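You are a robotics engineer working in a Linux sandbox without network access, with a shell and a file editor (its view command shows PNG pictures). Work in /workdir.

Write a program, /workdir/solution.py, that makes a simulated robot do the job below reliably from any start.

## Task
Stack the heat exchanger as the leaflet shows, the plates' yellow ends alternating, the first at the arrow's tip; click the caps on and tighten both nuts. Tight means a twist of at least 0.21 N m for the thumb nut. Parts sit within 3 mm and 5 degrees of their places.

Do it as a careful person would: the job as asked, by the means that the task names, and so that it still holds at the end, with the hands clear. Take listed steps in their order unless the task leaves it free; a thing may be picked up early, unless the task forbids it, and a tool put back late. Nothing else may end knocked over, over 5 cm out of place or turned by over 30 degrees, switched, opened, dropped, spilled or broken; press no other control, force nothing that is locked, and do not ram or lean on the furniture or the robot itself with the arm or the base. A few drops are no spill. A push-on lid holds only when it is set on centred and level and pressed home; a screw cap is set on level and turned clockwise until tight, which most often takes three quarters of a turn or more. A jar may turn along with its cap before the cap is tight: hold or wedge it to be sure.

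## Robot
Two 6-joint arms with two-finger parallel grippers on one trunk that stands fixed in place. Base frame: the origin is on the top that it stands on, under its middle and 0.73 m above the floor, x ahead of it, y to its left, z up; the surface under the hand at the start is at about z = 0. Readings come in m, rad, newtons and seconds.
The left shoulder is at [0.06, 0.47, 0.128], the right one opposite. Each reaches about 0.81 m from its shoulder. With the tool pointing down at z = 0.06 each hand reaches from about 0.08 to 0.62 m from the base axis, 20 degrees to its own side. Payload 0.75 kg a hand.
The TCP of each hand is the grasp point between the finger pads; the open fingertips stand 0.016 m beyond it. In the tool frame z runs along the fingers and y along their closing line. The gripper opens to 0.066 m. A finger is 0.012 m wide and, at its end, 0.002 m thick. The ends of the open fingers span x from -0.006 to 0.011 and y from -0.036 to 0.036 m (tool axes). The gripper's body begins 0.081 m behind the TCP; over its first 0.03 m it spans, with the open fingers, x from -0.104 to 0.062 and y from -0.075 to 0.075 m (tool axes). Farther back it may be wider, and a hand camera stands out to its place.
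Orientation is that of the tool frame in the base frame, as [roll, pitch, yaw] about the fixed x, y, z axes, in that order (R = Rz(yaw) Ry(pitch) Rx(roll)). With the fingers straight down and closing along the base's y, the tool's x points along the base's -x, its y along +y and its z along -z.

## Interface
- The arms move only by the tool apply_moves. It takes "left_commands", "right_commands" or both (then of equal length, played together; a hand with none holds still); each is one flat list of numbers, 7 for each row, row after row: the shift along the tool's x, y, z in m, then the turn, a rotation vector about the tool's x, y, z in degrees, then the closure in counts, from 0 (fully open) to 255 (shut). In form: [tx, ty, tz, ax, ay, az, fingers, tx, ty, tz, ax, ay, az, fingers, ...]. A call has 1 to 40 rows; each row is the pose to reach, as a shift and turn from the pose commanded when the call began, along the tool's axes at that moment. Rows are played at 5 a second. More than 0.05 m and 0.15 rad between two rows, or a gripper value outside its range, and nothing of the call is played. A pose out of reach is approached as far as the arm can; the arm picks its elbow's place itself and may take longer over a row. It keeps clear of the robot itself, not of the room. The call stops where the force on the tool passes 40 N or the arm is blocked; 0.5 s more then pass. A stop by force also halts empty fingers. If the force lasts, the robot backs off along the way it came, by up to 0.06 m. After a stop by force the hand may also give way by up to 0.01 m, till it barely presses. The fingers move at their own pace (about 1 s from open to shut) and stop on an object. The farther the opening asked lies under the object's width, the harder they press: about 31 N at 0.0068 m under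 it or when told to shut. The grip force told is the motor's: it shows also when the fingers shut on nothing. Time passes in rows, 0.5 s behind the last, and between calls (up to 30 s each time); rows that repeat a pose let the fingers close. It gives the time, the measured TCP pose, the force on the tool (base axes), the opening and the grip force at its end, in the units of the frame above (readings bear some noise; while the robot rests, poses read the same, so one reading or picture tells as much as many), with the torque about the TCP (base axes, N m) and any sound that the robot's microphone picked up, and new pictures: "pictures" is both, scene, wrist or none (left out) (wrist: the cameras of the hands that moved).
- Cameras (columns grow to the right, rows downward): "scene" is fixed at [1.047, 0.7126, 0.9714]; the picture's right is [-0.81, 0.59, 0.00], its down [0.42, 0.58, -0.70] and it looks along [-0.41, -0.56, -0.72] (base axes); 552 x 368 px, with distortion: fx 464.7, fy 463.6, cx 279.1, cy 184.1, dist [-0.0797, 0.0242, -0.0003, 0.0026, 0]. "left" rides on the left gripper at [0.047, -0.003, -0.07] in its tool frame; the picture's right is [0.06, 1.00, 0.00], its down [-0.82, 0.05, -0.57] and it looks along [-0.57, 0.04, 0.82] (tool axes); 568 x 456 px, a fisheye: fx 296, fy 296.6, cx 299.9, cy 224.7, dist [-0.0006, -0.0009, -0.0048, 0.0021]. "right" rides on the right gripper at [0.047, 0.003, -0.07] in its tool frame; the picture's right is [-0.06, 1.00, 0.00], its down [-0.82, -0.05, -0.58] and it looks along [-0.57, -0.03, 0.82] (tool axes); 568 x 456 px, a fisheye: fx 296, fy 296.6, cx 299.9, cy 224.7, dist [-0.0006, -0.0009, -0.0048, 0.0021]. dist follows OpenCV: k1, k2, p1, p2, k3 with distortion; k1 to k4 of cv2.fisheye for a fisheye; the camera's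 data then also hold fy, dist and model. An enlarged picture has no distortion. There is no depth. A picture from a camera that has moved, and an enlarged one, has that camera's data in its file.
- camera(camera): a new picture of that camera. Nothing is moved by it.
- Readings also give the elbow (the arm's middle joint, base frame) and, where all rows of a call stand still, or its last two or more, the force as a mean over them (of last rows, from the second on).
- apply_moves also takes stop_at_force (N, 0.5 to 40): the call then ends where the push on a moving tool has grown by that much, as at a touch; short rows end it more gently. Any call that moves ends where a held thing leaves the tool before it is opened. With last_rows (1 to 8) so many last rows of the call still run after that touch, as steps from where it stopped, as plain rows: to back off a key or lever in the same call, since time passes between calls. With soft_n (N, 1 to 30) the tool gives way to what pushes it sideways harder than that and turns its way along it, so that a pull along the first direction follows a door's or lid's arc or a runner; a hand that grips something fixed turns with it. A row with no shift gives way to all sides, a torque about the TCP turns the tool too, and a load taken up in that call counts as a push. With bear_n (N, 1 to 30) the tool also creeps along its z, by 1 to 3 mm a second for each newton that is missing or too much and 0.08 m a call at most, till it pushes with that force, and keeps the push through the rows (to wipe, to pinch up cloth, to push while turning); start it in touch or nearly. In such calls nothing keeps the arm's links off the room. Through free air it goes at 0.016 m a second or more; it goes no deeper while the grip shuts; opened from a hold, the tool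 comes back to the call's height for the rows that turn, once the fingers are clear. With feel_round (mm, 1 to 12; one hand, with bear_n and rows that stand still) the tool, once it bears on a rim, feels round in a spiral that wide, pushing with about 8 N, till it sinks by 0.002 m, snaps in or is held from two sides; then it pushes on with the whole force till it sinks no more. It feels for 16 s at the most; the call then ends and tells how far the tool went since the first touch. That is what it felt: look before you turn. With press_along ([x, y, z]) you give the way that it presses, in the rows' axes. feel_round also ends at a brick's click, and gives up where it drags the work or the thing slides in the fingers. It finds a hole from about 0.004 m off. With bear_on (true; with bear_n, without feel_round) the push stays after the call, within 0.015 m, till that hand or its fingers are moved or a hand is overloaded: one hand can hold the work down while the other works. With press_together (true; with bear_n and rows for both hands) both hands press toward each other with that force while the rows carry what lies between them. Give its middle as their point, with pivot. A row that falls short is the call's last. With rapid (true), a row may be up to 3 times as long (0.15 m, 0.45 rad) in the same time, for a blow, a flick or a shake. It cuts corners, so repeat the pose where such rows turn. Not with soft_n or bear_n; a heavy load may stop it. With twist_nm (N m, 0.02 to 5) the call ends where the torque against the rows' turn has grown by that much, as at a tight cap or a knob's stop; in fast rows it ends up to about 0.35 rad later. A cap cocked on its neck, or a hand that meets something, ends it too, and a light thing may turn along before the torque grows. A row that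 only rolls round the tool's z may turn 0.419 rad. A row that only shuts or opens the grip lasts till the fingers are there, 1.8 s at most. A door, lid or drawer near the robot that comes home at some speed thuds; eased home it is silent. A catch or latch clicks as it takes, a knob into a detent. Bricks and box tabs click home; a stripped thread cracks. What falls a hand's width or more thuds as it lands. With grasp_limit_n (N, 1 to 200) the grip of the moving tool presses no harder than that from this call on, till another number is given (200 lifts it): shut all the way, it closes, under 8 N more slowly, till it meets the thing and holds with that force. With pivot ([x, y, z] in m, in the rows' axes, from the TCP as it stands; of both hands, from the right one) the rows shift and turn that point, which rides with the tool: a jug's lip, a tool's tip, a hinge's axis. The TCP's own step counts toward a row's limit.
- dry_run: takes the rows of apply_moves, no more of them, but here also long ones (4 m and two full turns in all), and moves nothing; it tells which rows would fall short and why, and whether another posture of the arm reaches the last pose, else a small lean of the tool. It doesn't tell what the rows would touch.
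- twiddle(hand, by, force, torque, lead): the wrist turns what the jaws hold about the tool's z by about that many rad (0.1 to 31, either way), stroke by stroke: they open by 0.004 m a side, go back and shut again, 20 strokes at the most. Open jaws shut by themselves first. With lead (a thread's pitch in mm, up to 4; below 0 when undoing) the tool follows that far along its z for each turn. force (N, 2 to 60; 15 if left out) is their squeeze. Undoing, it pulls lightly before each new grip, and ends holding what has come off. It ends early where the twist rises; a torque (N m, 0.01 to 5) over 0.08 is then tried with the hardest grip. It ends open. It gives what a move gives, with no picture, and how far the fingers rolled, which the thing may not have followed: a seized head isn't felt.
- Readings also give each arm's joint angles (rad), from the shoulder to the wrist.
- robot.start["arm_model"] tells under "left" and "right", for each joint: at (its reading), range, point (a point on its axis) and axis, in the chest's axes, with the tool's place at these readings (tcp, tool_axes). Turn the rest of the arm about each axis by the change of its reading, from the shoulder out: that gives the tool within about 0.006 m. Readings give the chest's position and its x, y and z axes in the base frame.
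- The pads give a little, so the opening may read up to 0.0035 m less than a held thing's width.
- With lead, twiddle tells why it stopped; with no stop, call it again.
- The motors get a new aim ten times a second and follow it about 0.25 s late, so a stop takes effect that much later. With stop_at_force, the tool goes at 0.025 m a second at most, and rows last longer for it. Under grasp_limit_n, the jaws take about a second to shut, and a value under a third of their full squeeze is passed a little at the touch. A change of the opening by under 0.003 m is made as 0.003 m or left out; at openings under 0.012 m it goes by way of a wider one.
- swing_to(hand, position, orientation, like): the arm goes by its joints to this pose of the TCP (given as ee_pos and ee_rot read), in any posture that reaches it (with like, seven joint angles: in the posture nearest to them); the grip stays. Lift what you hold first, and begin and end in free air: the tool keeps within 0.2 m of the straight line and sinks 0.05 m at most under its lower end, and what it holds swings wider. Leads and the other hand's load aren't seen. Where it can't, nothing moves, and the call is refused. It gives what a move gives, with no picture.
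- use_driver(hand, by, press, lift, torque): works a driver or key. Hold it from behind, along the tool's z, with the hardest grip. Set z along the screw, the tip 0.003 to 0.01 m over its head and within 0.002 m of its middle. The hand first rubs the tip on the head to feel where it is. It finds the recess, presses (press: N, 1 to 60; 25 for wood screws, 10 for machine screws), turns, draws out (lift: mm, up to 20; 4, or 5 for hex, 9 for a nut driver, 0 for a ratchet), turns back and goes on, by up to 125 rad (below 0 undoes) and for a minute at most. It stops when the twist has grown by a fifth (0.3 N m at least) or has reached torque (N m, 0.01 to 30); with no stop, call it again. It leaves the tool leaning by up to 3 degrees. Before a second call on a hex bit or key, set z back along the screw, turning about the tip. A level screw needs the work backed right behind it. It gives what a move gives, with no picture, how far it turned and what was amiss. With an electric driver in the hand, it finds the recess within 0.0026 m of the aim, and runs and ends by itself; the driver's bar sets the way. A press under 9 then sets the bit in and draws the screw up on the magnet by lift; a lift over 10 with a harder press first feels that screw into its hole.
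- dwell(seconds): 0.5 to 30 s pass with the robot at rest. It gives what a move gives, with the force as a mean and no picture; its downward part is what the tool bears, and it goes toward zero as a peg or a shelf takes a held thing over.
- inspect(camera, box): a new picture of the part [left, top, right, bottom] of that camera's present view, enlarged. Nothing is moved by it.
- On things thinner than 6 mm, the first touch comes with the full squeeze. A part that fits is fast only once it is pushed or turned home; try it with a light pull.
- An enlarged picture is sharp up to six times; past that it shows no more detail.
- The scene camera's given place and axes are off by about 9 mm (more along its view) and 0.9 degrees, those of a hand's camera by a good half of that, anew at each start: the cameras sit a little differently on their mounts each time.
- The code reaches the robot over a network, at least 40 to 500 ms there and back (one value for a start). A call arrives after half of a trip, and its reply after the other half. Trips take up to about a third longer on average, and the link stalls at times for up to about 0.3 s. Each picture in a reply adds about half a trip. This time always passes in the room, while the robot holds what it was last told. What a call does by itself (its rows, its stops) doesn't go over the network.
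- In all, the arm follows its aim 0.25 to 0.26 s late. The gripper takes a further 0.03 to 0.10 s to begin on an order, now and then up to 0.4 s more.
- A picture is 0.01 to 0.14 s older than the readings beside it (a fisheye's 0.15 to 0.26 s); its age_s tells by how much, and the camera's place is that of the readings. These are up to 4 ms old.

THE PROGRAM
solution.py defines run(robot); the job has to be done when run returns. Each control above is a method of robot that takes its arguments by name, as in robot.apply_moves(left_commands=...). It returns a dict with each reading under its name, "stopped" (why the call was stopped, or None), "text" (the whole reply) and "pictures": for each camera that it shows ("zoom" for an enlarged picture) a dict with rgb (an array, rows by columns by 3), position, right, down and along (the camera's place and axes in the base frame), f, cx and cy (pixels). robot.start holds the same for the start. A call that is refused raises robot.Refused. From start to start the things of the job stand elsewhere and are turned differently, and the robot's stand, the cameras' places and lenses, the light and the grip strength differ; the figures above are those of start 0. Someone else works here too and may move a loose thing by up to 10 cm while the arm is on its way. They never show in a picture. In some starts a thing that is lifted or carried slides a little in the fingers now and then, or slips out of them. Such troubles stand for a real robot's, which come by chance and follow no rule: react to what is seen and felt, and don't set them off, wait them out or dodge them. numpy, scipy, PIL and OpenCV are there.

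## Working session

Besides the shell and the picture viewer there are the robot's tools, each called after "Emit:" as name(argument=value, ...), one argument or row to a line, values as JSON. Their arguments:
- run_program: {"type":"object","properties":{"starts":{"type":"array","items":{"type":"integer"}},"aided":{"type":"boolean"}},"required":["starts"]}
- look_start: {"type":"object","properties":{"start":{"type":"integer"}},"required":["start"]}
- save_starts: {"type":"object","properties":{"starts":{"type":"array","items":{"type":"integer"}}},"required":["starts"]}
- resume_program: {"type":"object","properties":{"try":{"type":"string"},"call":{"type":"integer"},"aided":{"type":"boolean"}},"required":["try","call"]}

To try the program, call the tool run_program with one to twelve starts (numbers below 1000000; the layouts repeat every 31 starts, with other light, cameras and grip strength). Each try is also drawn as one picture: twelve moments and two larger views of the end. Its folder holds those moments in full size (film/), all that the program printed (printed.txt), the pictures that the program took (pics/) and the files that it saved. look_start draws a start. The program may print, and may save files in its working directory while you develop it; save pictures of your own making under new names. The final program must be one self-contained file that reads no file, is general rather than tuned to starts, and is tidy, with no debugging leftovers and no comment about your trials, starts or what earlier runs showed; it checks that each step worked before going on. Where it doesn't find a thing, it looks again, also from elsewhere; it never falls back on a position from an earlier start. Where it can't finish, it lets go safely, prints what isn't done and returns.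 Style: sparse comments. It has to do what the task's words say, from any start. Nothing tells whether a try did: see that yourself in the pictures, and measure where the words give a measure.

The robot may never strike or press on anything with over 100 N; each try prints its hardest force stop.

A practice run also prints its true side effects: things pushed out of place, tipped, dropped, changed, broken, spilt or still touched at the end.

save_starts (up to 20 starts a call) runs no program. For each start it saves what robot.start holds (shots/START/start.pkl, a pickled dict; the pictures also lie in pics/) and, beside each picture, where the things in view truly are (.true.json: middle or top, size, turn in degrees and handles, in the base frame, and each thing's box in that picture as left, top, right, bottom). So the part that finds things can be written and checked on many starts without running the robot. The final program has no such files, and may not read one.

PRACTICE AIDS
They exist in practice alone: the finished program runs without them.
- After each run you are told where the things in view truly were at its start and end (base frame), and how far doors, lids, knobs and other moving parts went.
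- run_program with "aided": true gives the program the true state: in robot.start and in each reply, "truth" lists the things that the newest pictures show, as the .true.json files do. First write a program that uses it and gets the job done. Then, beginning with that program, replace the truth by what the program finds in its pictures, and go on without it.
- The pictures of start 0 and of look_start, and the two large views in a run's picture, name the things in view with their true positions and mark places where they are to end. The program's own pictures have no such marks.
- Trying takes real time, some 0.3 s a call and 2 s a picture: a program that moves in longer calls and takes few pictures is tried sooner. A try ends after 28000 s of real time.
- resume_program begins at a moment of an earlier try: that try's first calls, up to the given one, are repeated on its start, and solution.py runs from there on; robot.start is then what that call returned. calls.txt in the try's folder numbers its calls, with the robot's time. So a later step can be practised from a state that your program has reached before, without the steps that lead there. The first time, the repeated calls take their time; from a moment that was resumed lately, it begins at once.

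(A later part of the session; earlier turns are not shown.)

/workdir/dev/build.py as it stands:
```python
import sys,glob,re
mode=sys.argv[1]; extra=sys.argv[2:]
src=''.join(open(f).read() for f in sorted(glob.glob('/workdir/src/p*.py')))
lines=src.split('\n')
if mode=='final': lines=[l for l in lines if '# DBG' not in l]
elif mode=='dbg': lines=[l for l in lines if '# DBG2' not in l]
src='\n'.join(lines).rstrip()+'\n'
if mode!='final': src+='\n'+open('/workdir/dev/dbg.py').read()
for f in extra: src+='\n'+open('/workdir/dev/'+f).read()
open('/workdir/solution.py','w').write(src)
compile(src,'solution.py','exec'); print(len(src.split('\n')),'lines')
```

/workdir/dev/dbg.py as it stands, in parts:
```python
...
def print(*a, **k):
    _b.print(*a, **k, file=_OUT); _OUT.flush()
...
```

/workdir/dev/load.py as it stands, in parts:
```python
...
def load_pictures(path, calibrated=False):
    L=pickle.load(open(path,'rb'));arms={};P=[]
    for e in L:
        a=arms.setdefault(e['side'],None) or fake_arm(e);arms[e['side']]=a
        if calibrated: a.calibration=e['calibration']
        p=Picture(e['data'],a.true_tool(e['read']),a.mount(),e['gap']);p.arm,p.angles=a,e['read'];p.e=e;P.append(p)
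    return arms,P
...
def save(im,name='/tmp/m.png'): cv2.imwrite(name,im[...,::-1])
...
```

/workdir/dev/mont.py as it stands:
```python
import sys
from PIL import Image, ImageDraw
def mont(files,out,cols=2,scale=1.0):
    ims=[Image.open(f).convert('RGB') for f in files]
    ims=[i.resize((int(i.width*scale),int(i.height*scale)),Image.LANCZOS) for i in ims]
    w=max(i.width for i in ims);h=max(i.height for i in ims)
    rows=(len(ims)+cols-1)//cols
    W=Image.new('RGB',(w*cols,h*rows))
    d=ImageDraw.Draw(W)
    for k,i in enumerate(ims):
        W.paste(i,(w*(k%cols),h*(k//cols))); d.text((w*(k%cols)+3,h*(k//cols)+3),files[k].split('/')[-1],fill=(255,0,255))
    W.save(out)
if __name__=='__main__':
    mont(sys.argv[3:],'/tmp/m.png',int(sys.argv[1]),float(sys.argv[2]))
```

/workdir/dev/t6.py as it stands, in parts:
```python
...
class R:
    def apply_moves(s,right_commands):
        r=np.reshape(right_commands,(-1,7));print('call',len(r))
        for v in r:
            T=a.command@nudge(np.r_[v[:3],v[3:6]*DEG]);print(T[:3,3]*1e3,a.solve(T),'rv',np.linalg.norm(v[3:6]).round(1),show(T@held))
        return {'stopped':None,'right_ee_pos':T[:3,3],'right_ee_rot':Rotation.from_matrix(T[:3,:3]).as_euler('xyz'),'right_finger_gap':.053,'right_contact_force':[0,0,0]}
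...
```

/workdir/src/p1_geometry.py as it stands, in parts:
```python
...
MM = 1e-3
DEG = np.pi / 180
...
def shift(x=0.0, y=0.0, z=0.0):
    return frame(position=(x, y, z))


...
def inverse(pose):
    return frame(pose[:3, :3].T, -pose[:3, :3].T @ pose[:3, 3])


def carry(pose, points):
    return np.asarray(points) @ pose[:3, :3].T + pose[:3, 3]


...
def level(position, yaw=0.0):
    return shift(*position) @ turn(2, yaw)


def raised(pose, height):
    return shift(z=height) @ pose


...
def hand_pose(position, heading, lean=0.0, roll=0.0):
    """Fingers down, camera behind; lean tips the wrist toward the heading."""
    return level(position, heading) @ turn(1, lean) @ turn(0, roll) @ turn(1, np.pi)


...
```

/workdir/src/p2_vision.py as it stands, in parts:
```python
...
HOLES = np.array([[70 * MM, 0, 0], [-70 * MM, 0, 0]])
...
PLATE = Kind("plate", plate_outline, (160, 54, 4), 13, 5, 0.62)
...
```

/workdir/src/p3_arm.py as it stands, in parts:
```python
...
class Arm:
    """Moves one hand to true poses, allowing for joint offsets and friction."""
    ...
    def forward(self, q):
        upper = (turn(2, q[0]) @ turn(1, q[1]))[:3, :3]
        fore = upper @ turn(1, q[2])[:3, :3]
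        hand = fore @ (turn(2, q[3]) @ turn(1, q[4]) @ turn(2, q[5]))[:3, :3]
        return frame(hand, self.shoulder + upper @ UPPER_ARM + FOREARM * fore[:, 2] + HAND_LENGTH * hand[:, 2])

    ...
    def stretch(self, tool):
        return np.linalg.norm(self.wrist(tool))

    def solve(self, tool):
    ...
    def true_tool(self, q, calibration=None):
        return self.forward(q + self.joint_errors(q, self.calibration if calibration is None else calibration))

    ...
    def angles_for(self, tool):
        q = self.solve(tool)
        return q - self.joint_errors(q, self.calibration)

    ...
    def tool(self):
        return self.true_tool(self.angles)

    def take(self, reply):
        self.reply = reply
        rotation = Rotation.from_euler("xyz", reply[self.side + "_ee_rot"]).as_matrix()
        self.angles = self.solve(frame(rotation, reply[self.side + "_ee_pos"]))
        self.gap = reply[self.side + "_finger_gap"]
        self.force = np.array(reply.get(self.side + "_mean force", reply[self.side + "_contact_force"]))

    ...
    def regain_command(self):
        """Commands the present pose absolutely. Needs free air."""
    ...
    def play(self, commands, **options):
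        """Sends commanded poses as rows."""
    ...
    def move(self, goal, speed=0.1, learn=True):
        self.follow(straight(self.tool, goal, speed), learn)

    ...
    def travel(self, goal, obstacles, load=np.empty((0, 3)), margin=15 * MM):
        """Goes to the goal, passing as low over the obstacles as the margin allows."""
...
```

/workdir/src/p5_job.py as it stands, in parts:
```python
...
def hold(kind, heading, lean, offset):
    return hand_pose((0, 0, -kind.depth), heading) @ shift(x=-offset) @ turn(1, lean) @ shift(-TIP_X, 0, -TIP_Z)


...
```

Emit:
resume_program(
  try="013_start0",
  call=267,
)

```text
start 0: the program ran to its end; ended at 610 s after 51 calls; force stops 0; side effects: none; picture: runs/015_start0/film.png
truly, at the start (base frame, m): chevron plate middle [0.415, -0.13, 0.023], turned 180.0 degrees; chevron plate middle [0.415, -0.213, 0.023], turned 180.0 degrees; chevron plate middle [0.415, -0.296, 0.023], turned 0.0 degrees; chevron plate middle [0.415, -0.379, 0.023], turned 180.0 degrees; chevron plate middle [0.415, 0.19, 0.023], turned 0.0 degrees; chevron plate middle [0.415, 0.273, 0.023], turned 180.0 degrees; chevron plate middle [0.415, 0.356, 0.023], turned 0.0 degrees; chevron plate middle [0.415, 0.439, 0.023], turned 0.0 degrees; chevron plate middle [0.58, -0.07, 0.023], turned 90.0 degrees; cover plate middle [0.58, 0.13, 0.033], turned 90.0 degrees; spacer sleeve middle [0.555, -0.21, 0.025], turned 90.0 degrees; spacer sleeve middle [0.555, -0.265, 0.025], turned 90.0 degrees; thumb nut middle [0.555, -0.325, 0.019], turned 90.0 degrees; thumb nut middle [0.617, -0.325, 0.019], turned 90.0 degrees; port cap middle [0.55, 0.27, 0.021], turned 90.0 degrees; port cap middle [0.55, 0.325, 0.021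], turned 90.0 degrees
truly, at the end (base frame, m): chevron plate middle [0.415, 0.031, 0.048], turned -90.0 degrees; chevron plate middle [0.329, 0.026, 0.014], turned -95.0 degrees; chevron plate middle [0.415, 0.031, 0.04], turned -90.0 degrees; chevron plate middle [0.416, 0.03, 0.084], turned -90.0 degrees; chevron plate middle [0.415, 0.031, 0.044], turned 90.0 degrees; chevron plate middle [0.416, 0.031, 0.032], turned -90.0 degrees; chevron plate middle [0.415, 0.031, 0.036], turned 90.0 degrees; chevron plate middle [0.415, 0.031, 0.028], turned 90.0 degrees; chevron plate middle [0.416, 0.031, 0.052], turned 90.0 degrees; cover plate middle [0.58, 0.13, 0.033], turned 90.0 degrees; spacer sleeve middle [0.555, -0.21, 0.025], turned 90.0 degrees; spacer sleeve middle [0.555, -0.265, 0.025], turned 90.0 degrees; thumb nut middle [0.555, -0.325, 0.019], turned 90.0 degrees; thumb nut middle [0.617, -0.325, 0.019], turned 90.0 degrees; port cap middle [0.55, 0.27, 0.021], turned 90.0 degrees; port cap middle [0.55, 0.325, 0.021], turned 90.0 degrees
 ~~~~~~~~~~~~~~~^^^
  File "solution.py", line 1059, in stack_plate
    print(f"layer {layer}: {grip.arm.side} cost {grip.cost:.0f} {show(grip.part.pose)} lean {180 - tilt_of(grip.pick) / DEG:.0f}")  # DBG
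                            ^^^^^^^^
AttributeError: 'NoneType' object has no attribute 'arm'
```

```bash
cd /workdir; cut -c1-200 runs/015_start0/out.txt | head -40; python3 dev/mont.py 4 0.62 $(ls runs/015_start0/pics/*.png | tail -20 | sed -n '1p;2p;3p;4p;5p;7p;8p;9p;10p;18p;19p;20p')
```

```text
layer 7: right cost 53 [420.8 -383.4 25.2 y-0.5 t0.0] lean 24
   before grip [420.9 -383.7 25.1 y-0.5 t0.5] -> [420.8 -383.4 24.6 y-0.5 t0.4] s1.00 v1.00
   gripped gap 53.1 force [-0.93 -0.14  2.87]
   in hand [-0.   0.1  0.2 -6.2  3.2  0.2] s1.00 v1.00 gap 53.1 force [ 0.21 -0.09 -3.53]
   base [-0.1 -0.1  0.2 -0.1  0.   2.1] s0.87 v0.16
   in hand [-0.4  0.  -5.   9.2 18.1 -9.1] s1.00 v1.00 gap 52.8 force [-10.5   -6.45   0.21]
   in hand [ 0.1 -0.  -0.4 -2.2 97.3  1.7] s1.00 v1.00 gap 52.8 force [3.8  3.81 1.74]
   entered [[1.8, -0.3, -19.6], [2.2, 0.3, -6.4]]
   in hand [0.  0.  0.  0.1 0.2 0.1] s1.00 v1.00 gap 52.8 force [5.46 6.09 0.19]
   in hand [ 0.1  0.  -0.4 -0.4 99.1  1. ] s1.00 v1.00 gap 52.8 force [0.46 0.9  2.36]
   entered [[1.7, -0.3, -19.4], [2.1, 0.3, -6.2]]
   in hand [ 0.  -0.  -0.1  0.5 16.6 -0.1] s1.00 v1.00 gap 52.8 force [ 4.96  5.46 -0.28]
   in hand [ 0.   0.  -0.  -0.1  2.6  0. ] s1.00 v1.00 gap 52.8 force [-0.01 -0.57  0.45]
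   entered [[1.3, -0.0, -17.0], [1.1, -0.0, -16.8]]
   placed None None
took 135.22660636901855
## state p7 at call 318 t=609.8
Traceback (most recent call last):
  File "solution.py", line 1131, in run
    t=_time.time();job.stack_plate(k);print('took',_time.time()-t);save_state(job,f'p{k}')
                   ~~~~~~~~~~~~~~~^^^
  File "solution.py", line 1059, in stack_plate
    print(f"layer {layer}: {grip.arm.side} cost {grip.cost:.0f} {show(grip.part.pose)} lean {180 - tilt_of(grip.pick) / DEG:.0f}")  # DBG
                            ^^^^^^^^
AttributeError: 'NoneType' object has no attribute 'arm'
```

View /tmp/m.png

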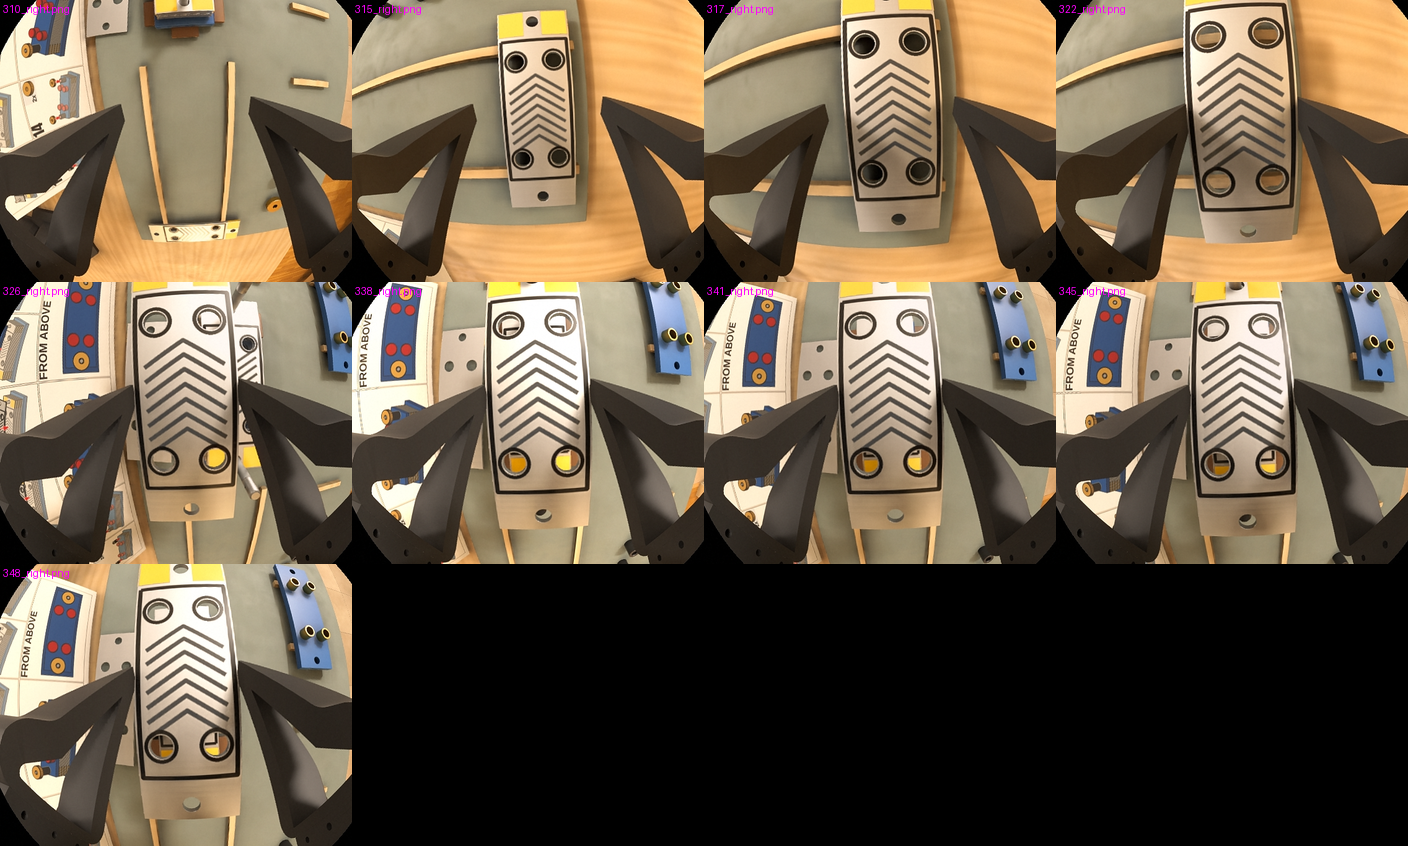

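```bash
cd /workdir; cat > dev/t7.py <<'E'
exec(open('/workdir/dev/load.py').read())
arms,P=load_pictures('/workdir/runs/015_start0/log.pkl',True)
for p in P: print(p.e['t'],p.angles,'%.4f'%p.arm.stretch(p.tool),p.tool[:3,3]*1e3,p.gap)
save(np.hstack([P[-2].rgb,P[-1].rgb]))
E
python3 dev/t7.py; sed -n '280,320p' runs/015_start0/calls.txt | tr '\n' ';' | sed 's/apply_moves/m/g;s/camera/C/g'
```

```text
526.8 [0.71 0.4  1.28 0.15 1.37 2.25] 0.5202 [ 420.54 -130.91  154.13] 0.0658
542.6 [ 0.32 -0.08  2.25 -0.24  0.6  -2.64] 0.3139 [ 412.41 -384.42   81.4 ] 0.0658
545.1 [ 0.33  0.    2.3  -0.3   0.48 -2.56] 0.3013 [ 410.91 -381.56   44.87] 0.0658
551.8 [ 0.32 -0.04  2.29 -0.26  0.52 -2.6 ] 0.3048 [ 411.88 -382.59   59.47] 0.0531
565.5 [0.9  0.6  1.06 0.29 1.19 2.4 ] 0.5518 [382.18  15.93 133.46] 0.0528
568.0 [0.86 0.73 0.83 0.32 1.3  2.38] 0.5760 [414.05  22.25 132.52] 0.0528
581.4 [0.84 0.71 0.89 0.32 1.23 2.33] 0.5701 [426.15  16.14 125.84] 0.0528
584.4 [0.81 0.65 0.99 0.41 1.15 2.27] 0.5595 [427.48  13.4  137.81] 0.0528
589.7 [0.82 0.65 1.04 0.42 1.1  2.24] 0.5540 [426.08  14.79 125.39] 0.0528
593.0 [0.79 0.6  1.12 0.52 1.03 2.17] 0.5433 [426.69  11.82 138.09] 0.0528
602.2 [0.79 0.6  1.18 0.57 0.96 2.11] 0.5351 [425.38  13.42 120.05] 0.0528
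609.8 [0.79 0.58 1.13 0.55 1.02 2.16] 0.5421 [424.29  13.5  148.19] 0.0661
280 549.7 s m;281 551.8 s m;282 552.0 s C;283 559.8 s m;284 565.5 s m;285 565.8 s C;286 568.0 s m;287 568.2 s C;288 569.6 s m;289 571.1 s m;290 572.3 s m;291 573.8 s m;292 575.1 s m;293 576.4 s m;294 577.6 s m;295 578.9 s m;296 581.4 s m;297 581.5 s C;298 583.0 s m;299 584.4 s m;300 584.6 s C;301 586.0 s m;302 587.4 s m;303 589.7 s m;304 589.9 s C;305 591.5 s m;306 593.0 s m;307 593.1 s C;308 594.6 s m;309 595.9 s m;310 597.1 s m;311 598.4 s m;312 599.7 s m;313 602.2 s m;314 602.3 s C;315 605.2 s m;316 607.5 s m;317 609.8 s m;318 610.0 s C;
```

View /tmp/m.png

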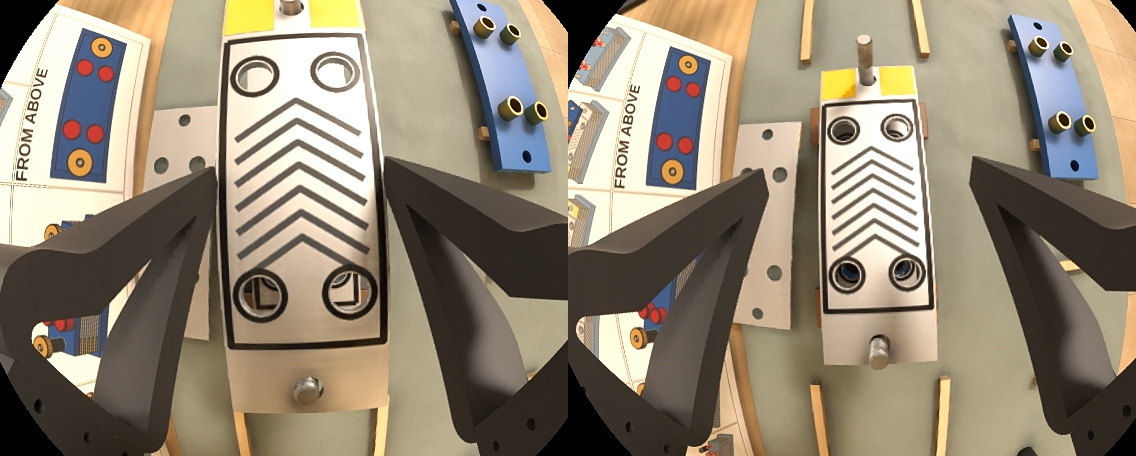

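```bash
cd /workdir; cat > dev/e9.py <<'E'
def jog(self, dq):
    aim=self.solve(self.command);new=aim.copy()
    for j in np.flatnonzero(dq):
        new[j]=self.angles[j]+dq[j]-self.lag[int(dq[j]<0),j]
    before=self.angles.copy()
    n=max(1,int(np.abs(dq).max()/0.008))
    self.play([self.forward(new-dq*(1-k/n)) for k in range(1,n+1)]+[self.forward(new)]*1)
    miss=self.angles-before-dq
    print('     jog',dq*1e3,'miss',miss*1e3,'lag',(self.angles-new)*1e3)
    for j in np.flatnonzero(dq): self.lag[int(dq[j]<0),j]+=0.4*np.clip(miss[j],-5e-3,5e-3)
def run(robot):
    rng=np.random.default_rng(1)
    arms=[Arm(robot,s) for s in ('left','right')];none=np.array([[0,0,-1.]])
    for a in arms:
        a.regain_command();a.travel(hand_pose((0.38,a.sign*0.42,0.2),0),none)
    for a in arms:
        held=inverse(hold(PLATE,0,(12 if a.sign>0 else 24)*DEG,0));pts=carry(held,HOLES)
        for k in range(6):
            entry=level((.415+rng.normal()*.003,.03+rng.normal()*.003,.145),a.sign*np.pi/2)@inverse(held)
            a.travel(shift(-.042,0,.02)@entry,none)
            q=a.angles_for(entry);lever=np.hypot(*(entry[:2,3]-a.shoulder[:2]));e1=np.eye(6)[1]
            a.move(a.true_tool(q-e1*.014/lever))
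            jog(a,e1*((a.tool@held)[2,3]-(entry@held)[2,3]-.006)/lever)
            for it in range(7):
                qq=a.angles+e1*((a.tool@held)[2,3]-(entry@held)[2,3])/lever
                f=lambda v:(carry(a.true_tool(v),pts)-carry(entry,pts))[:,:2].ravel()
                miss=f(qq);print(a.side,k,it,'miss',miss*1e3,'z %.1f'%(((a.tool@held)[2,3]-(entry@held)[2,3])*1e3))
                if np.abs(miss).max()<.3*MM: break
                J=np.array([f(qq+1e-4*e)-miss for e in np.eye(6)[3:]]).T*1e4
                dq=np.r_[0,0,0,np.linalg.lstsq(J,-miss,rcond=None)[0]];dq[np.abs(dq)<.8e-3]=0
                jog(a,dq)
            jog(a,e1*((a.tool@held)[2,3]-(entry@held)[2,3])/lever)
            print(a.side,k,'FINAL',((carry(a.tool,pts)-carry(entry,pts))*1e3).ravel())
        a.travel(hand_pose((0.38,a.sign*0.42,0.2),0),none)
E
python3 dev/build.py dbg e9.py
```

```text
1154 lines
```

Emit:
run_program(
  starts=[3],
)

```text
start 3: the program ran to its end; ended at 207 s after 121 calls; force stops 0; side effects: none; picture: runs/016_start3/film.png
truly, at the start (base frame, m): chevron plate middle [0.415, -0.13, 0.023], turned 180.0 degrees; chevron plate middle [0.415, -0.213, 0.023], turned 180.0 degrees; chevron plate middle [0.415, -0.296, 0.023], turned 0.0 degrees; chevron plate middle [0.415, -0.379, 0.023], turned 180.0 degrees; chevron plate middle [0.415, 0.19, 0.023], turned 0.0 degrees; chevron plate middle [0.415, 0.273, 0.023], turned 180.0 degrees; chevron plate middle [0.415, 0.356, 0.023], turned 0.0 degrees; chevron plate middle [0.415, 0.439, 0.023], turned 0.0 degrees; chevron plate middle [0.58, -0.07, 0.023], turned 90.0 degrees; cover plate middle [0.58, 0.13, 0.033], turned 90.0 degrees; spacer sleeve middle [0.555, -0.21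, 0.025], turned 90.0 degrees; spacer sleeve middle [0.555, -0.265, 0.025], turned 90.0 degrees; thumb nut middle [0.555, -0.325, 0.019], turned 90.0 degrees; thumb nut middle [0.617, -0.325, 0.019], turned 90.0 degrees; port cap middle [0.55, 0.27, 0.021], turned 90.0 degrees; port cap middle [0.55, 0.325, 0.021], turned 90.0 degrees
truly, at the end (base frame, m): chevron plate middle [0.415, -0.13, 0.023], turned 180.0 degrees; chevron plate middle [0.415, -0.213, 0.023], turned 180.0 degrees; chevron plate middle [0.415, -0.296, 0.023], turned 0.0 degrees; chevron plate middle [0.415, -0.379, 0.023], turned 180.0 degrees; chevron plate middle [0.415, 0.19, 0.023], turned 0.0 degrees; chevron plate middle [0.415, 0.273, 0.023], turned 180.0 degrees; chevron plate middle [0.415, 0.356, 0.023], turned 0.0 degrees; chevron plate middle [0.415, 0.439, 0.023], turned 0.0 degrees; chevron plate middle [0.58, -0.07, 0.023], turned 90.0 degrees; cover plate middle [0.58, 0.13, 0.033], turned 90.0 degrees; spacer sleeve middle [0.555, -0.21, 0.025], turned 90.0 degrees; spacer sleeve middle [0.555, -0.265, 0.025], turned 90.0 degrees; thumb nut middle [0.555, -0.325, 0.019], turned 90.0 degrees; thumb nut middle [0.617, -0.325, 0.019], turned 90.0 degrees; port cap middle [0.55, 0.27, 0.021], turned 90.0 degrees; port cap middle [0.55, 0.325, 0.021], turned 90.0 degrees
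```

```bash
cd /workdir; grep -v jog runs/016_start3/out.txt | cut -c1-100 | head -70; grep jog runs/016_start3/out.txt | sed -n '1,22p' | cut -c1-170
```

```text
left 0 0 miss [ 0.38 -0.66 -0.21 -0.66] z 4.7
left 0 1 miss [ 0.98 -0.03  0.84 -0.03] z 4.3
left 0 2 miss [-1.43  1.13 -0.95  1.14] z 3.8
left 0 3 miss [-0.14 -0.34 -0.63 -0.34] z 4.1
left 0 4 miss [0.36 0.09 0.32 0.09] z 3.8
left 0 5 miss [-0.57 -0.02 -0.42 -0.02] z 3.2
left 0 6 miss [ 1.1  -0.93  1.46 -0.93] z 2.7
left 0 FINAL [-0.54 -0.22  1.28 -0.87 -0.22  1.5 ]
left 1 0 miss [ 1.22 -0.11  0.87 -0.11] z 9.1
left 1 1 miss [0.66 0.18 0.83 0.18] z 6.9
left 1 2 miss [0.65 0.3  0.79 0.3 ] z 6.4
left 1 3 miss [-0.27 -0.31  0.04 -0.31] z 6.1
left 1 4 miss [-0.38 -0.2  -0.07 -0.2 ] z 5.7
left 1 5 miss [-0.04  0.6   0.26  0.61] z 3.3
left 1 6 miss [ 2.09 -2.34  2.16 -2.32] z 3.9
left 1 FINAL [-1.02 -1.27  1.33 -0.56 -1.26  3.23]
left 2 0 miss [-1.77  0.45 -2.31  0.46] z 7.4
left 2 1 miss [-0.32  0.03 -0.32  0.03] z 7.7
left 2 2 miss [0.17 0.23 0.18 0.23] z 7.6
left 2 FINAL [ 1.13 -0.76  2.34  1.75 -0.76  3.54]
left 3 0 miss [ 0.22  1.35 -0.18  1.35] z 5.0
left 3 1 miss [-0.18 -1.1  -0.09 -1.1 ] z 4.4
left 3 2 miss [-0.78  0.08 -0.78  0.08] z 4.0
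left 3 3 miss [-0.29  0.5  -0.26  0.5 ] z 3.9
left 3 4 miss [-0.19  0.5  -0.16  0.5 ] z 3.9
left 3 5 miss [-0.39  0.3  -0.36  0.3 ] z 3.9
left 3 6 miss [-0.29  0.21 -0.26  0.21] z 3.8
left 3 FINAL [-0.1  -0.92  0.06  0.18 -0.92  0.56]
left 4 0 miss [-0.33 -1.68 -0.38 -1.68] z 6.5
left 4 1 miss [ 1.25 -0.08  1.08 -0.08] z 5.4
left 4 2 miss [-0.77  0.56 -0.22  0.57] z 2.8
left 4 3 miss [ 1.04 -0.41  1.45 -0.41] z 2.9
left 4 4 miss [-0.09 -0.27  0.39 -0.27] z 1.5
left 4 5 miss [ 0.43  0.03 -0.01  0.03] z 1.1
left 4 6 miss [ 0.03 -0.17 -0.46 -0.17] z 1.0
left 4 FINAL [-0.18  1.05 -0.65 -0.12  1.05 -1.69]
left 5 0 miss [-1.3   2.03 -1.43  2.03] z 11.9
left 5 1 miss [ 1.59 -0.84  1.62 -0.83] z 12.6
left 5 2 miss [ 0.31 -0.7   0.07 -0.69] z 12.3
left 5 3 miss [ 0.41 -0.62  0.17 -0.61] z 12.3
left 5 4 miss [ 0.41 -0.49  0.17 -0.49] z 12.2
left 5 5 miss [ 0.5  -0.48  0.26 -0.48] z 12.0
left 5 6 miss [-0.35  1.09 -0.81  1.09] z 12.4
left 5 FINAL [-0.1  -0.75 -1.43  0.26 -0.74 -0.51]
right 0 0 miss [0.79 0.15 0.74 0.15] z 3.1
right 0 1 miss [-0.78  0.03 -0.15  0.03] z 2.8
right 0 2 miss [ 0.63 -0.94  1.26 -0.94] z 1.8
right 0 3 miss [-0.09  0.31 -0.89  0.31] z 1.3
right 0 4 miss [-0.15  0.08 -0.11  0.08] z 0.9
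right 0 FINAL [-0.61 -0.29 -2.4  -0.83 -0.29 -3.08]
right 1 0 miss [1.02 0.44 0.9  0.44] z 10.2
right 1 1 miss [-0.51 -0.72 -0.77 -0.73] z 6.7
right 1 2 miss [ 0.28 -0.18  1.12 -0.18] z 4.2
right 1 3 miss [0.75 0.03 0.51 0.03] z 3.9
right 1 4 miss [ 0.07  0.35 -0.47  0.35] z 4.9
right 1 5 miss [0.   0.26 0.05 0.26] z 4.9
right 1 FINAL [ 0.52  0.39 -0.28  1.43  0.39  0.16]
right 2 0 miss [ 0.35 -0.95  0.63 -0.95] z 10.8
right 2 1 miss [1.93 0.9  1.84 0.89] z 10.9
right 2 2 miss [0.3  0.54 0.3  0.53] z 9.6
right 2 3 miss [0.55 0.14 1.14 0.14] z 10.1
right 2 4 miss [ 0.02  1.22 -0.3   1.21] z 10.6
right 2 5 miss [-1.19  0.11 -1.93  0.11] z 9.2
right 2 6 miss [-0.52  0.74 -0.89  0.74] z 9.2
right 2 FINAL [ 1.83 -0.04 -3.32  3.15 -0.05 -3.02]
right 3 0 miss [0.69 0.18 0.61 0.18] z 4.6
right 3 1 miss [ 0.09 -0.02 -0.12 -0.02] z 4.6
right 3 FINAL [-1.17 -2.   -1.5  -0.65 -2.01 -2.18]
right 4 0 miss [ 0.79 -1.54  1.06 -1.54] z 7.6
right 4 1 miss [ 0.4  -0.15  0.47 -0.15] z 6.4
     jog [ 0.   12.46  0.    0.    0.    0.  ] miss [ 0.88  2.77 -0.38 -3.34 -2.26  1.32] lag [-2.97  8.86  1.55  2.72  3.74 -2.25]
     jog [ 0.    0.    0.    1.8   2.72 -4.61] miss [ 0.93  0.76 -0.28  0.62 -2.69  2.46] lag [-2.04  9.62  1.27 -1.78 -5.07  5.65]
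     jog [ 0.    0.    0.   -3.13  3.05 -1.73] miss [ 0.37 -0.09  1.14 -1.5   6.9  -4.24] lag [-1.68  9.53  2.41  1.9   3.44 -0.07]
     jog [ 0.    0.    0.    0.   -7.96  4.72] miss [ 0.14  0.63 -1.16 -2.27  1.1   3.38] lag [-1.54 10.16  1.25 -0.37  6.24 -0.91]
     jog [ 0.    0.    0.    2.42  0.   -3.45] miss [ 0.48  1.08 -1.19  0.21  0.41  0.76] lag [-1.06 11.25  0.06 -1.95  6.65  3.23]
     jog [ 0.    0.    0.   -1.5   0.81  0.  ] miss [ 0.03 -2.28  6.3  -1.96 -4.39 -1.05] lag [-1.03  8.97  6.37  0.85 -5.85  2.18]
     jog [ 0.    0.    0.    1.81 -1.54  1.42] miss [-0.04  1.95 -1.34  1.47 -6.14 -1.67] lag [-1.07 10.92  5.03 -0.6  -0.56 -4.61]
     jog [ 0.    0.    0.   -1.35  7.44  1.47] miss [ 0.52 -0.54  3.11  1.01 -1.55  2.38] lag [-0.55 10.38  8.13  3.03 -4.76 -1.23]
     jog [0.  3.2 0.  0.  0.  0. ] miss [-0.78 -1.   -2.39 -3.51  2.05 -0.48] lag [-1.32  6.2   5.74 -0.48 -2.71 -1.71]
     jog [ 0.   12.03  0.    0.    0.    0.  ] miss [-0.24 -4.98 -0.06 -0.03 -6.95  0.74] lag [-1.1   4.    4.84  2.64 -1.74  1.62]
     jog [ 0.    0.    0.   -3.39  3.77 -3.38] miss [ 0.84  2.62  2.39  0.92 -3.81  0.23] lag [-0.26  6.62  7.23  3.52 -4.22  4.64]
     jog [ 0.    0.    0.   -3.23  1.71  0.  ] miss [ 0.41  0.08  1.53  2.4  -2.57  0.69] lag [ 0.15  6.7   8.76  5.37 -4.5   5.33]
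     jog [ 0.    0.    0.   -3.52  1.21  0.  ] miss [-0.39  0.34  0.68 -0.42 -1.38 -1.89] lag [-0.24  7.05  9.43  3.51 -4.34  3.44]
     jog [0.   0.   0.   1.48 0.   2.24] miss [-0.01 -0.98  3.07 -1.5  -2.07 -1.95] lag [-0.25  6.07 12.5  -2.66 -6.41 -3.13]
     jog [0.   0.   0.   1.5  0.   2.35] miss [ 0.46  0.83  5.64  1.03 -3.36 -1.16] lag [ 0.21  6.9  18.15 -0.73 -9.78 -3.12]
     jog [ 0.    0.    0.   -2.35 -1.86  2.3 ] miss [ -0.75   1.42  -2.35   1.92 -13.03   0.69] lag [-0.54  8.32 15.79  5.68 -6.21 -1.73]
     jog [ 0.    0.    0.    0.   15.24 -1.57] miss [-0.35 -0.49  1.73 -4.84 -5.35 -2.01] lag [-0.9   7.83 17.52  0.84 -8.86  2.49]
     jog [0.   6.03 0.   0.   0.   0.  ] miss [-0.14 -3.98 -0.25 -0.71  1.52 -1.76] lag [-1.04  3.01 17.27  0.14 -7.34  0.73]
     jog [ 0.   10.32  0.    0.    0.    0.  ] miss [  0.88   3.64 -11.14  -0.75   7.37   2.34] lag [-2.44  8.18  9.18  0.54  2.41 -0.05]
     jog [ 0.    0.    0.    5.64 -8.15 -2.32] miss [-0.41 -0.9   0.9   0.04  0.24 -0.51] lag [-2.84  7.29 10.08 -2.39  5.34  3.7 ]
     jog [ 0.    0.    0.    1.05 -1.12  0.  ] miss [ 0.96  0.97 -1.38 -1.2   1.66  0.89] lag [-1.88  8.26  8.7  -3.62  6.86  4.6 ]
     jog [ 0.   13.64  0.    0.    0.    0.  ] miss [ -0.39  -7.78   5.41   2.07 -13.12  -2.93] lag [-2.28 -1.78 14.11 -1.55 -6.26  1.66]
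```

```bash
cd /workdir; cat > dev/e10.py <<'E'
def run(robot):
    arms=[Arm(robot,s) for s in ('left','right')];none=np.array([[0,0,-1.]])
    for a in arms:
        a.regain_command();a.travel(hand_pose((0.38,a.sign*0.42,0.2),0),none)
    a=arms[0]
    held=inverse(hold(PLATE,0,12*DEG,0))
    top=level((.415,.03,.19),a.sign*np.pi/2)@inverse(held)
    a.travel(top,none);c0=a.command
    def rep(tag): print(tag,'off',(a.tool[:3,3]-a.command[:3,3])*1e3,'lag',(a.angles-a.solve(a.command))*1e3,'jr',(np.delete(a.reply['left_joint angles'],2)*[-1,1,1,-1,1,-1]-a.angles)*1e3)
    for k in range(6): a.play([c0]*3);rep('zero')
    for k in range(10): a.play([raised(a.command,-.002)]);rep('2mm')
    for k in range(10): a.play([raised(a.command,-.0005)]);rep('.5mm')
    for n in (2,8,30):
        for k in range(5):
            a.play([raised(c0,.02)]*2);a.play([raised(c0,.02-.05*(i+1)/n) for i in range(n)]);rep(f'ramp{n}')
    for k in range(4):
        a.play([raised(c0,.02)]*2)
        try: a.play([raised(c0,-.005),raised(c0,-.03)],stop_at_force=39)
        except Trouble: pass
        rep(f'slow')
    a.take(robot.dwell(seconds=3));rep('dwell')
E
python3 dev/build.py dbg e10.py
```

```text
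1141 lines
```

Emit:
run_program(
  starts=[3],
)

```text
start 3: the program ran to its end; ended at 147 s after 70 calls; force stops 0; side effects: none; picture: runs/017_start3/film.png
truly, at the start (base frame, m): chevron plate middle [0.415, -0.13, 0.023], turned 180.0 degrees; chevron plate middle [0.415, -0.213, 0.023], turned 180.0 degrees; chevron plate middle [0.415, -0.296, 0.023], turned 0.0 degrees; chevron plate middle [0.415, -0.379, 0.023], turned 180.0 degrees; chevron plate middle [0.415, 0.19, 0.023], turned 0.0 degrees; chevron plate middle [0.415, 0.273, 0.023], turned 180.0 degrees; chevron plate middle [0.415, 0.356, 0.023], turned 0.0 degrees; chevron plate middle [0.415, 0.439, 0.023], turned 0.0 degrees; chevron plate middle [0.58, -0.07, 0.023], turned 90.0 degrees; cover plate middle [0.58, 0.13, 0.033], turned 90.0 degrees; spacer sleeve middle [0.555, -0.21, 0.025], turned 90.0 degrees; spacer sleeve middle [0.555, -0.265, 0.025], turned 90.0 degrees; thumb nut middle [0.555, -0.325, 0.019], turned 90.0 degrees; thumb nut middle [0.617, -0.325, 0.019], turned 90.0 degrees; port cap middle [0.55, 0.27, 0.021], turned 90.0 degrees; port cap middle [0.55, 0.325, 0.021], turned 90.0 degrees
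truly, at the end (base frame, m): chevron plate middle [0.415, -0.13, 0.023], turned 180.0 degrees; chevron plate middle [0.415, -0.213, 0.023], turned 180.0 degrees; chevron plate middle [0.415, -0.296, 0.023], turned 0.0 degrees; chevron plate middle [0.415, -0.379, 0.023], turned 180.0 degrees; chevron plate middle [0.415, 0.19, 0.023], turned 0.0 degrees; chevron plate middle [0.415, 0.273, 0.023], turned 180.0 degrees; chevron plate middle [0.415, 0.356, 0.023], turned 0.0 degrees; chevron plate middle [0.415, 0.439, 0.023], turned 0.0 degrees; chevron plate middle [0.58, -0.07, 0.023], turned 90.0 degrees; cover plate middle [0.58, 0.13, 0.033], turned 90.0 degrees; spacer sleeve middle [0.555, -0.21, 0.025], turned 90.0 degrees; spacer sleeve middle [0.555, -0.265, 0.025], turned 90.0 degrees; thumb nut middle [0.555, -0.325, 0.019], turned 90.0 degrees; thumb nut middle [0.617, -0.325, 0.019], turned 90.0 degrees; port cap middle [0.55, 0.27, 0.021], turned 90.0 degrees; port cap middle [0.55, 0.325, 0.021], turned 90.0 degrees
```

```bash
cd /workdir; cut -c1-150 runs/017_start3/out.txt
```

```text
zero off [ 0.56  1.19 -8.51] lag [ 1.9  10.25  8.45  0.77  1.6   7.04] jr [ 0.17  3.15 -5.02 -0.53  0.66 -0.08]
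zero off [ 0.56  0.99 -8.61] lag [ 1.65 11.18  7.11  0.8   1.97  6.74] jr [ 0.43  2.23 -3.68 -0.56  0.29  0.22]
zero off [ 0.56  0.89 -8.61] lag [ 1.52 11.74  6.09  0.81  2.41  6.56] jr [ 0.55  2.67 -3.67 -0.57 -0.15  0.41]
zero off [ 0.56  0.79 -8.81] lag [ 1.4  11.92  6.45  0.84  1.86  6.51] jr [ 0.68  2.49 -4.03 -0.6   0.4   0.46]
zero off [ 0.46  0.49 -9.01] lag [ 0.93 12.91  5.33  0.76  2.05  7.01] jr [ 1.14  1.49 -2.91 -0.52  0.21 -0.04]
zero off [ 0.46  0.39 -9.11] lag [ 0.8  13.28  5.    0.78  2.    6.89] jr [ 1.27  1.12 -2.58 -0.54  0.26  0.08]
2mm off [ 0.56  0.09 -9.11] lag [ 0.76 14.4   3.11  0.27  1.88  5.71] jr [ 1.32  4.   -4.81 -0.15  1.42  0.88]
2mm off [ 0.96 -0.21 -9.91] lag [ 0.86 18.58 -1.88  0.46  3.83  3.75] jr [ 1.22  2.54 -2.43 -0.44 -0.74  1.49]
2mm off [  0.86  -0.11 -12.51] lag [ 0.58 20.6   2.8   1.23  1.88  2.45] jr [ 1.5   2.   -1.25 -1.31 -0.21  1.47]
2mm off [  1.16  -0.31 -12.01] lag [ 0.74 24.09 -5.21  1.17  6.38  2.  ] jr [ 1.33  1.78 -0.97 -1.33 -2.35  0.65]
2mm off [  1.06  -0.31 -14.91] lag [ 0.63 27.43 -1.89  1.15  5.14  0.78] jr [ 1.45 -0.5   2.39 -1.37 -3.93  0.61]
2mm off [  0.36  -0.01 -16.71] lag [ 0.52 24.35  9.64 -0.11 -0.79 -0.23] jr [ 1.56  3.45 -7.1  -0.16  2.    0.38]
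2mm off [  0.96  -0.71 -17.31] lag [ 0.96 28.17  5.05 -1.49 -1.47  0.09] jr [ 1.11  2.32 -3.12  1.18  1.52  0.86]
2mm off [  0.96  -0.51 -18.51] lag [ 1.18 29.76  6.   -1.43 -1.4  -1.32] jr [ 0.9   2.26 -3.37  1.09 -0.86  1.08]
2mm off [  0.76  -0.51 -18.61] lag [ 0.41 31.19  3.5  -0.01  1.06 -2.22] jr [ 1.67  3.19 -4.87 -0.35  2.24  2.81]
2mm off [  1.06  -0.61 -19.21] lag [ 0.7  32.82  2.6  -0.05  0.38 -1.83] jr [ 1.38  1.78 -2.68 -0.32  0.34  1.28]
.5mm off [  0.56  -0.31 -20.81] lag [ 0.73 32.51  8.32 -0.98 -1.49 -1.1 ] jr [ 1.35  2.62 -4.03  0.62  1.29  2.26]
.5mm off [  0.76  -0.51 -20.21] lag [ 0.79 31.7   7.98 -1.08 -2.9   0.8 ] jr [ 1.29  3.95 -4.31  0.71  0.78  0.08]
.5mm off [  0.76  -0.51 -19.81] lag [ 0.79 32.14  5.85 -1.08 -1.22  0.57] jr [ 1.29  2.03 -4.79  0.71  1.17  0.03]
.5mm off [  1.06  -0.81 -19.31] lag [ 1.04 32.58  3.63 -1.69 -1.58  0.61] jr [ 1.04  2.1  -4.16  1.32  0.59  0.71]
.5mm off [  0.96  -0.71 -18.91] lag [ 1.03 32.14  3.06 -1.68 -0.59  0.46] jr [ 1.05  3.03 -6.17  1.32  1.66  0.57]
.5mm off [  0.96  -0.61 -18.51] lag [ 0.66 33.93 -1.74 -0.3   3.84 -0.34] jr [ 1.42  1.73 -1.92 -0.05 -0.73  1.1 ]
.5mm off [  0.66  -0.21 -20.91] lag [ 0.48 31.74 10.    0.41 -3.62 -0.24] jr [ 1.59  2.41 -5.2  -0.77  1.77  0.72]
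.5mm off [  0.56  -0.11 -20.61] lag [ 0.47 31.24  9.89  0.42 -3.01 -0.34] jr [ 1.6   3.38 -6.62 -2.77  1.2   0.53]
.5mm off [  0.76  -0.31 -20.11] lag [ 1.09 31.92  7.25 -1.25 -2.21  2.02] jr [ 0.99  3.17 -4.49 -1.09  0.43 -0.1 ]
.5mm off [  0.56   0.09 -22.41] lag [ 1.03 31.92 14.59 -0.51 -6.2   0.95] jr [ 1.04  2.62 -3.33 -1.83 -0.56  0.7 ]
ramp2 off [  0.46  -0.21 -29.21] lag [ 0.42 47.38  8.48 -0.17 -1.22 -2.55] jr [ 1.65  1.33 -2.41 -2.1  -0.7   1.48]
ramp2 off [  0.16  -0.21 -28.91] lag [ 0.09 46.67  8.75 -0.36 -0.55 -0.96] jr [-0.02  2.03 -2.68 -1.91  1.64  1.89]
ramp2 off [  0.36  -0.21 -28.51] lag [ 0.66 52.96 -4.15 -1.16 10.7  -3.32] jr [ 1.41  2.75 -3.78 -1.1   1.39  0.25]
ramp2 off [  0.56  -0.61 -29.31] lag [ 0.44 55.08 -5.28 -1.14  9.69 -3.41] jr [-0.36  0.63 -0.64 -1.12 -1.61  0.34]
ramp2 off [ -0.54   0.89 -28.81] lag [ 0.8  44.67 11.73 -1.21  3.2  -2.16] jr [-0.72  2.04 -2.65 -1.05 -0.12  1.09]
ramp8 off [  0.46  -1.01 -28.11] lag [ 0.21 47.39  5.24 -2.27 -1.43 -1.05] jr [-0.13  1.31 -3.17  0.    0.51  1.99]
ramp8 off [  0.96  -1.51 -27.61] lag [ 0.32 51.86 -4.45 -2.37  3.9  -0.68] jr [-0.24  3.84 -7.47  0.11  2.19  1.61]
ramp8 off [  0.16  -0.81 -27.71] lag [ 0.13 45.89  6.6  -2.49 -1.02  0.83] jr [-0.05  2.82 -4.53  0.23  0.11  2.11]
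ramp8 off [  2.56  -0.61 -25.71] lag [  3.52  54.76 -16.02  -2.36  12.51  -1.67] jr [-0.44  2.95 -2.91  0.09 -0.43  2.6 ]
ramp8 off [  1.66  -0.71 -26.91] lag [ 2.15 51.01 -5.27 -2.23  5.39 -2.05] jr [-0.08  1.69 -2.65 -0.04  0.69  0.99]
ramp30 off [  1.36  -1.11 -27.71] lag [ 1.24 51.17 -2.88 -2.13  2.74 -2.61] jr [ 0.84  2.53 -3.05 -0.13  0.35  1.54]
ramp30 off [  1.36  -1.61 -25.91] lag [ 0.72 51.58 -9.43 -2.35  6.48  0.03] jr [ 1.35  2.12 -5.5   0.09  1.61 -1.1 ]
ramp30 off [  1.56  -1.01 -25.91] lag [ 1.35 47.04 -1.18 -1.38  0.54 -0.82] jr [ 0.72  3.67 -4.75 -0.89  2.54  1.75]
ramp30 off [  0.96  -1.41 -27.61] lag [ 0.4  51.27 -3.39 -2.27  3.31 -1.52] jr [ 1.68  2.43 -4.53  0.   -0.22  2.45]
ramp30 off [  0.96  -1.91 -26.71] lag [ -0.41  53.43 -10.3   -1.64   7.51  -1.02] jr [ 0.49  2.28 -1.63 -0.63 -1.42  1.96]
slow off [ -0.14  -0.21 -26.61] lag [ 0.4  39.49 14.59 -2.38 -5.38  1.35] jr [-0.33  2.22 -5.51  0.11  1.46 -0.42]
slow off [  1.26  -2.01 -26.91] lag [  0.06  55.4  -13.16  -2.2    8.84  -2.62] jr [ 0.01  2.3  -3.77 -0.06  1.24 -0.44]
slow off [  0.66  -1.41 -26.71] lag [-0.02 50.55 -5.11 -2.21  5.66 -2.26] jr [ 0.09  2.16 -4.82 -0.06  0.42  1.2 ]
slow off [  0.06  -0.71 -27.31] lag [-0.21 45.8   5.29 -1.54  0.78 -1.73] jr [ 0.29  0.9  -3.22 -0.72 -1.7   0.66]
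dwell off [ -0.24  -0.51 -26.81] lag [ 0.11 42.33 10.08 -2.92 -1.97 -1.13] jr [-0.03  1.38 -4.01  0.65  0.06  0.06]
```

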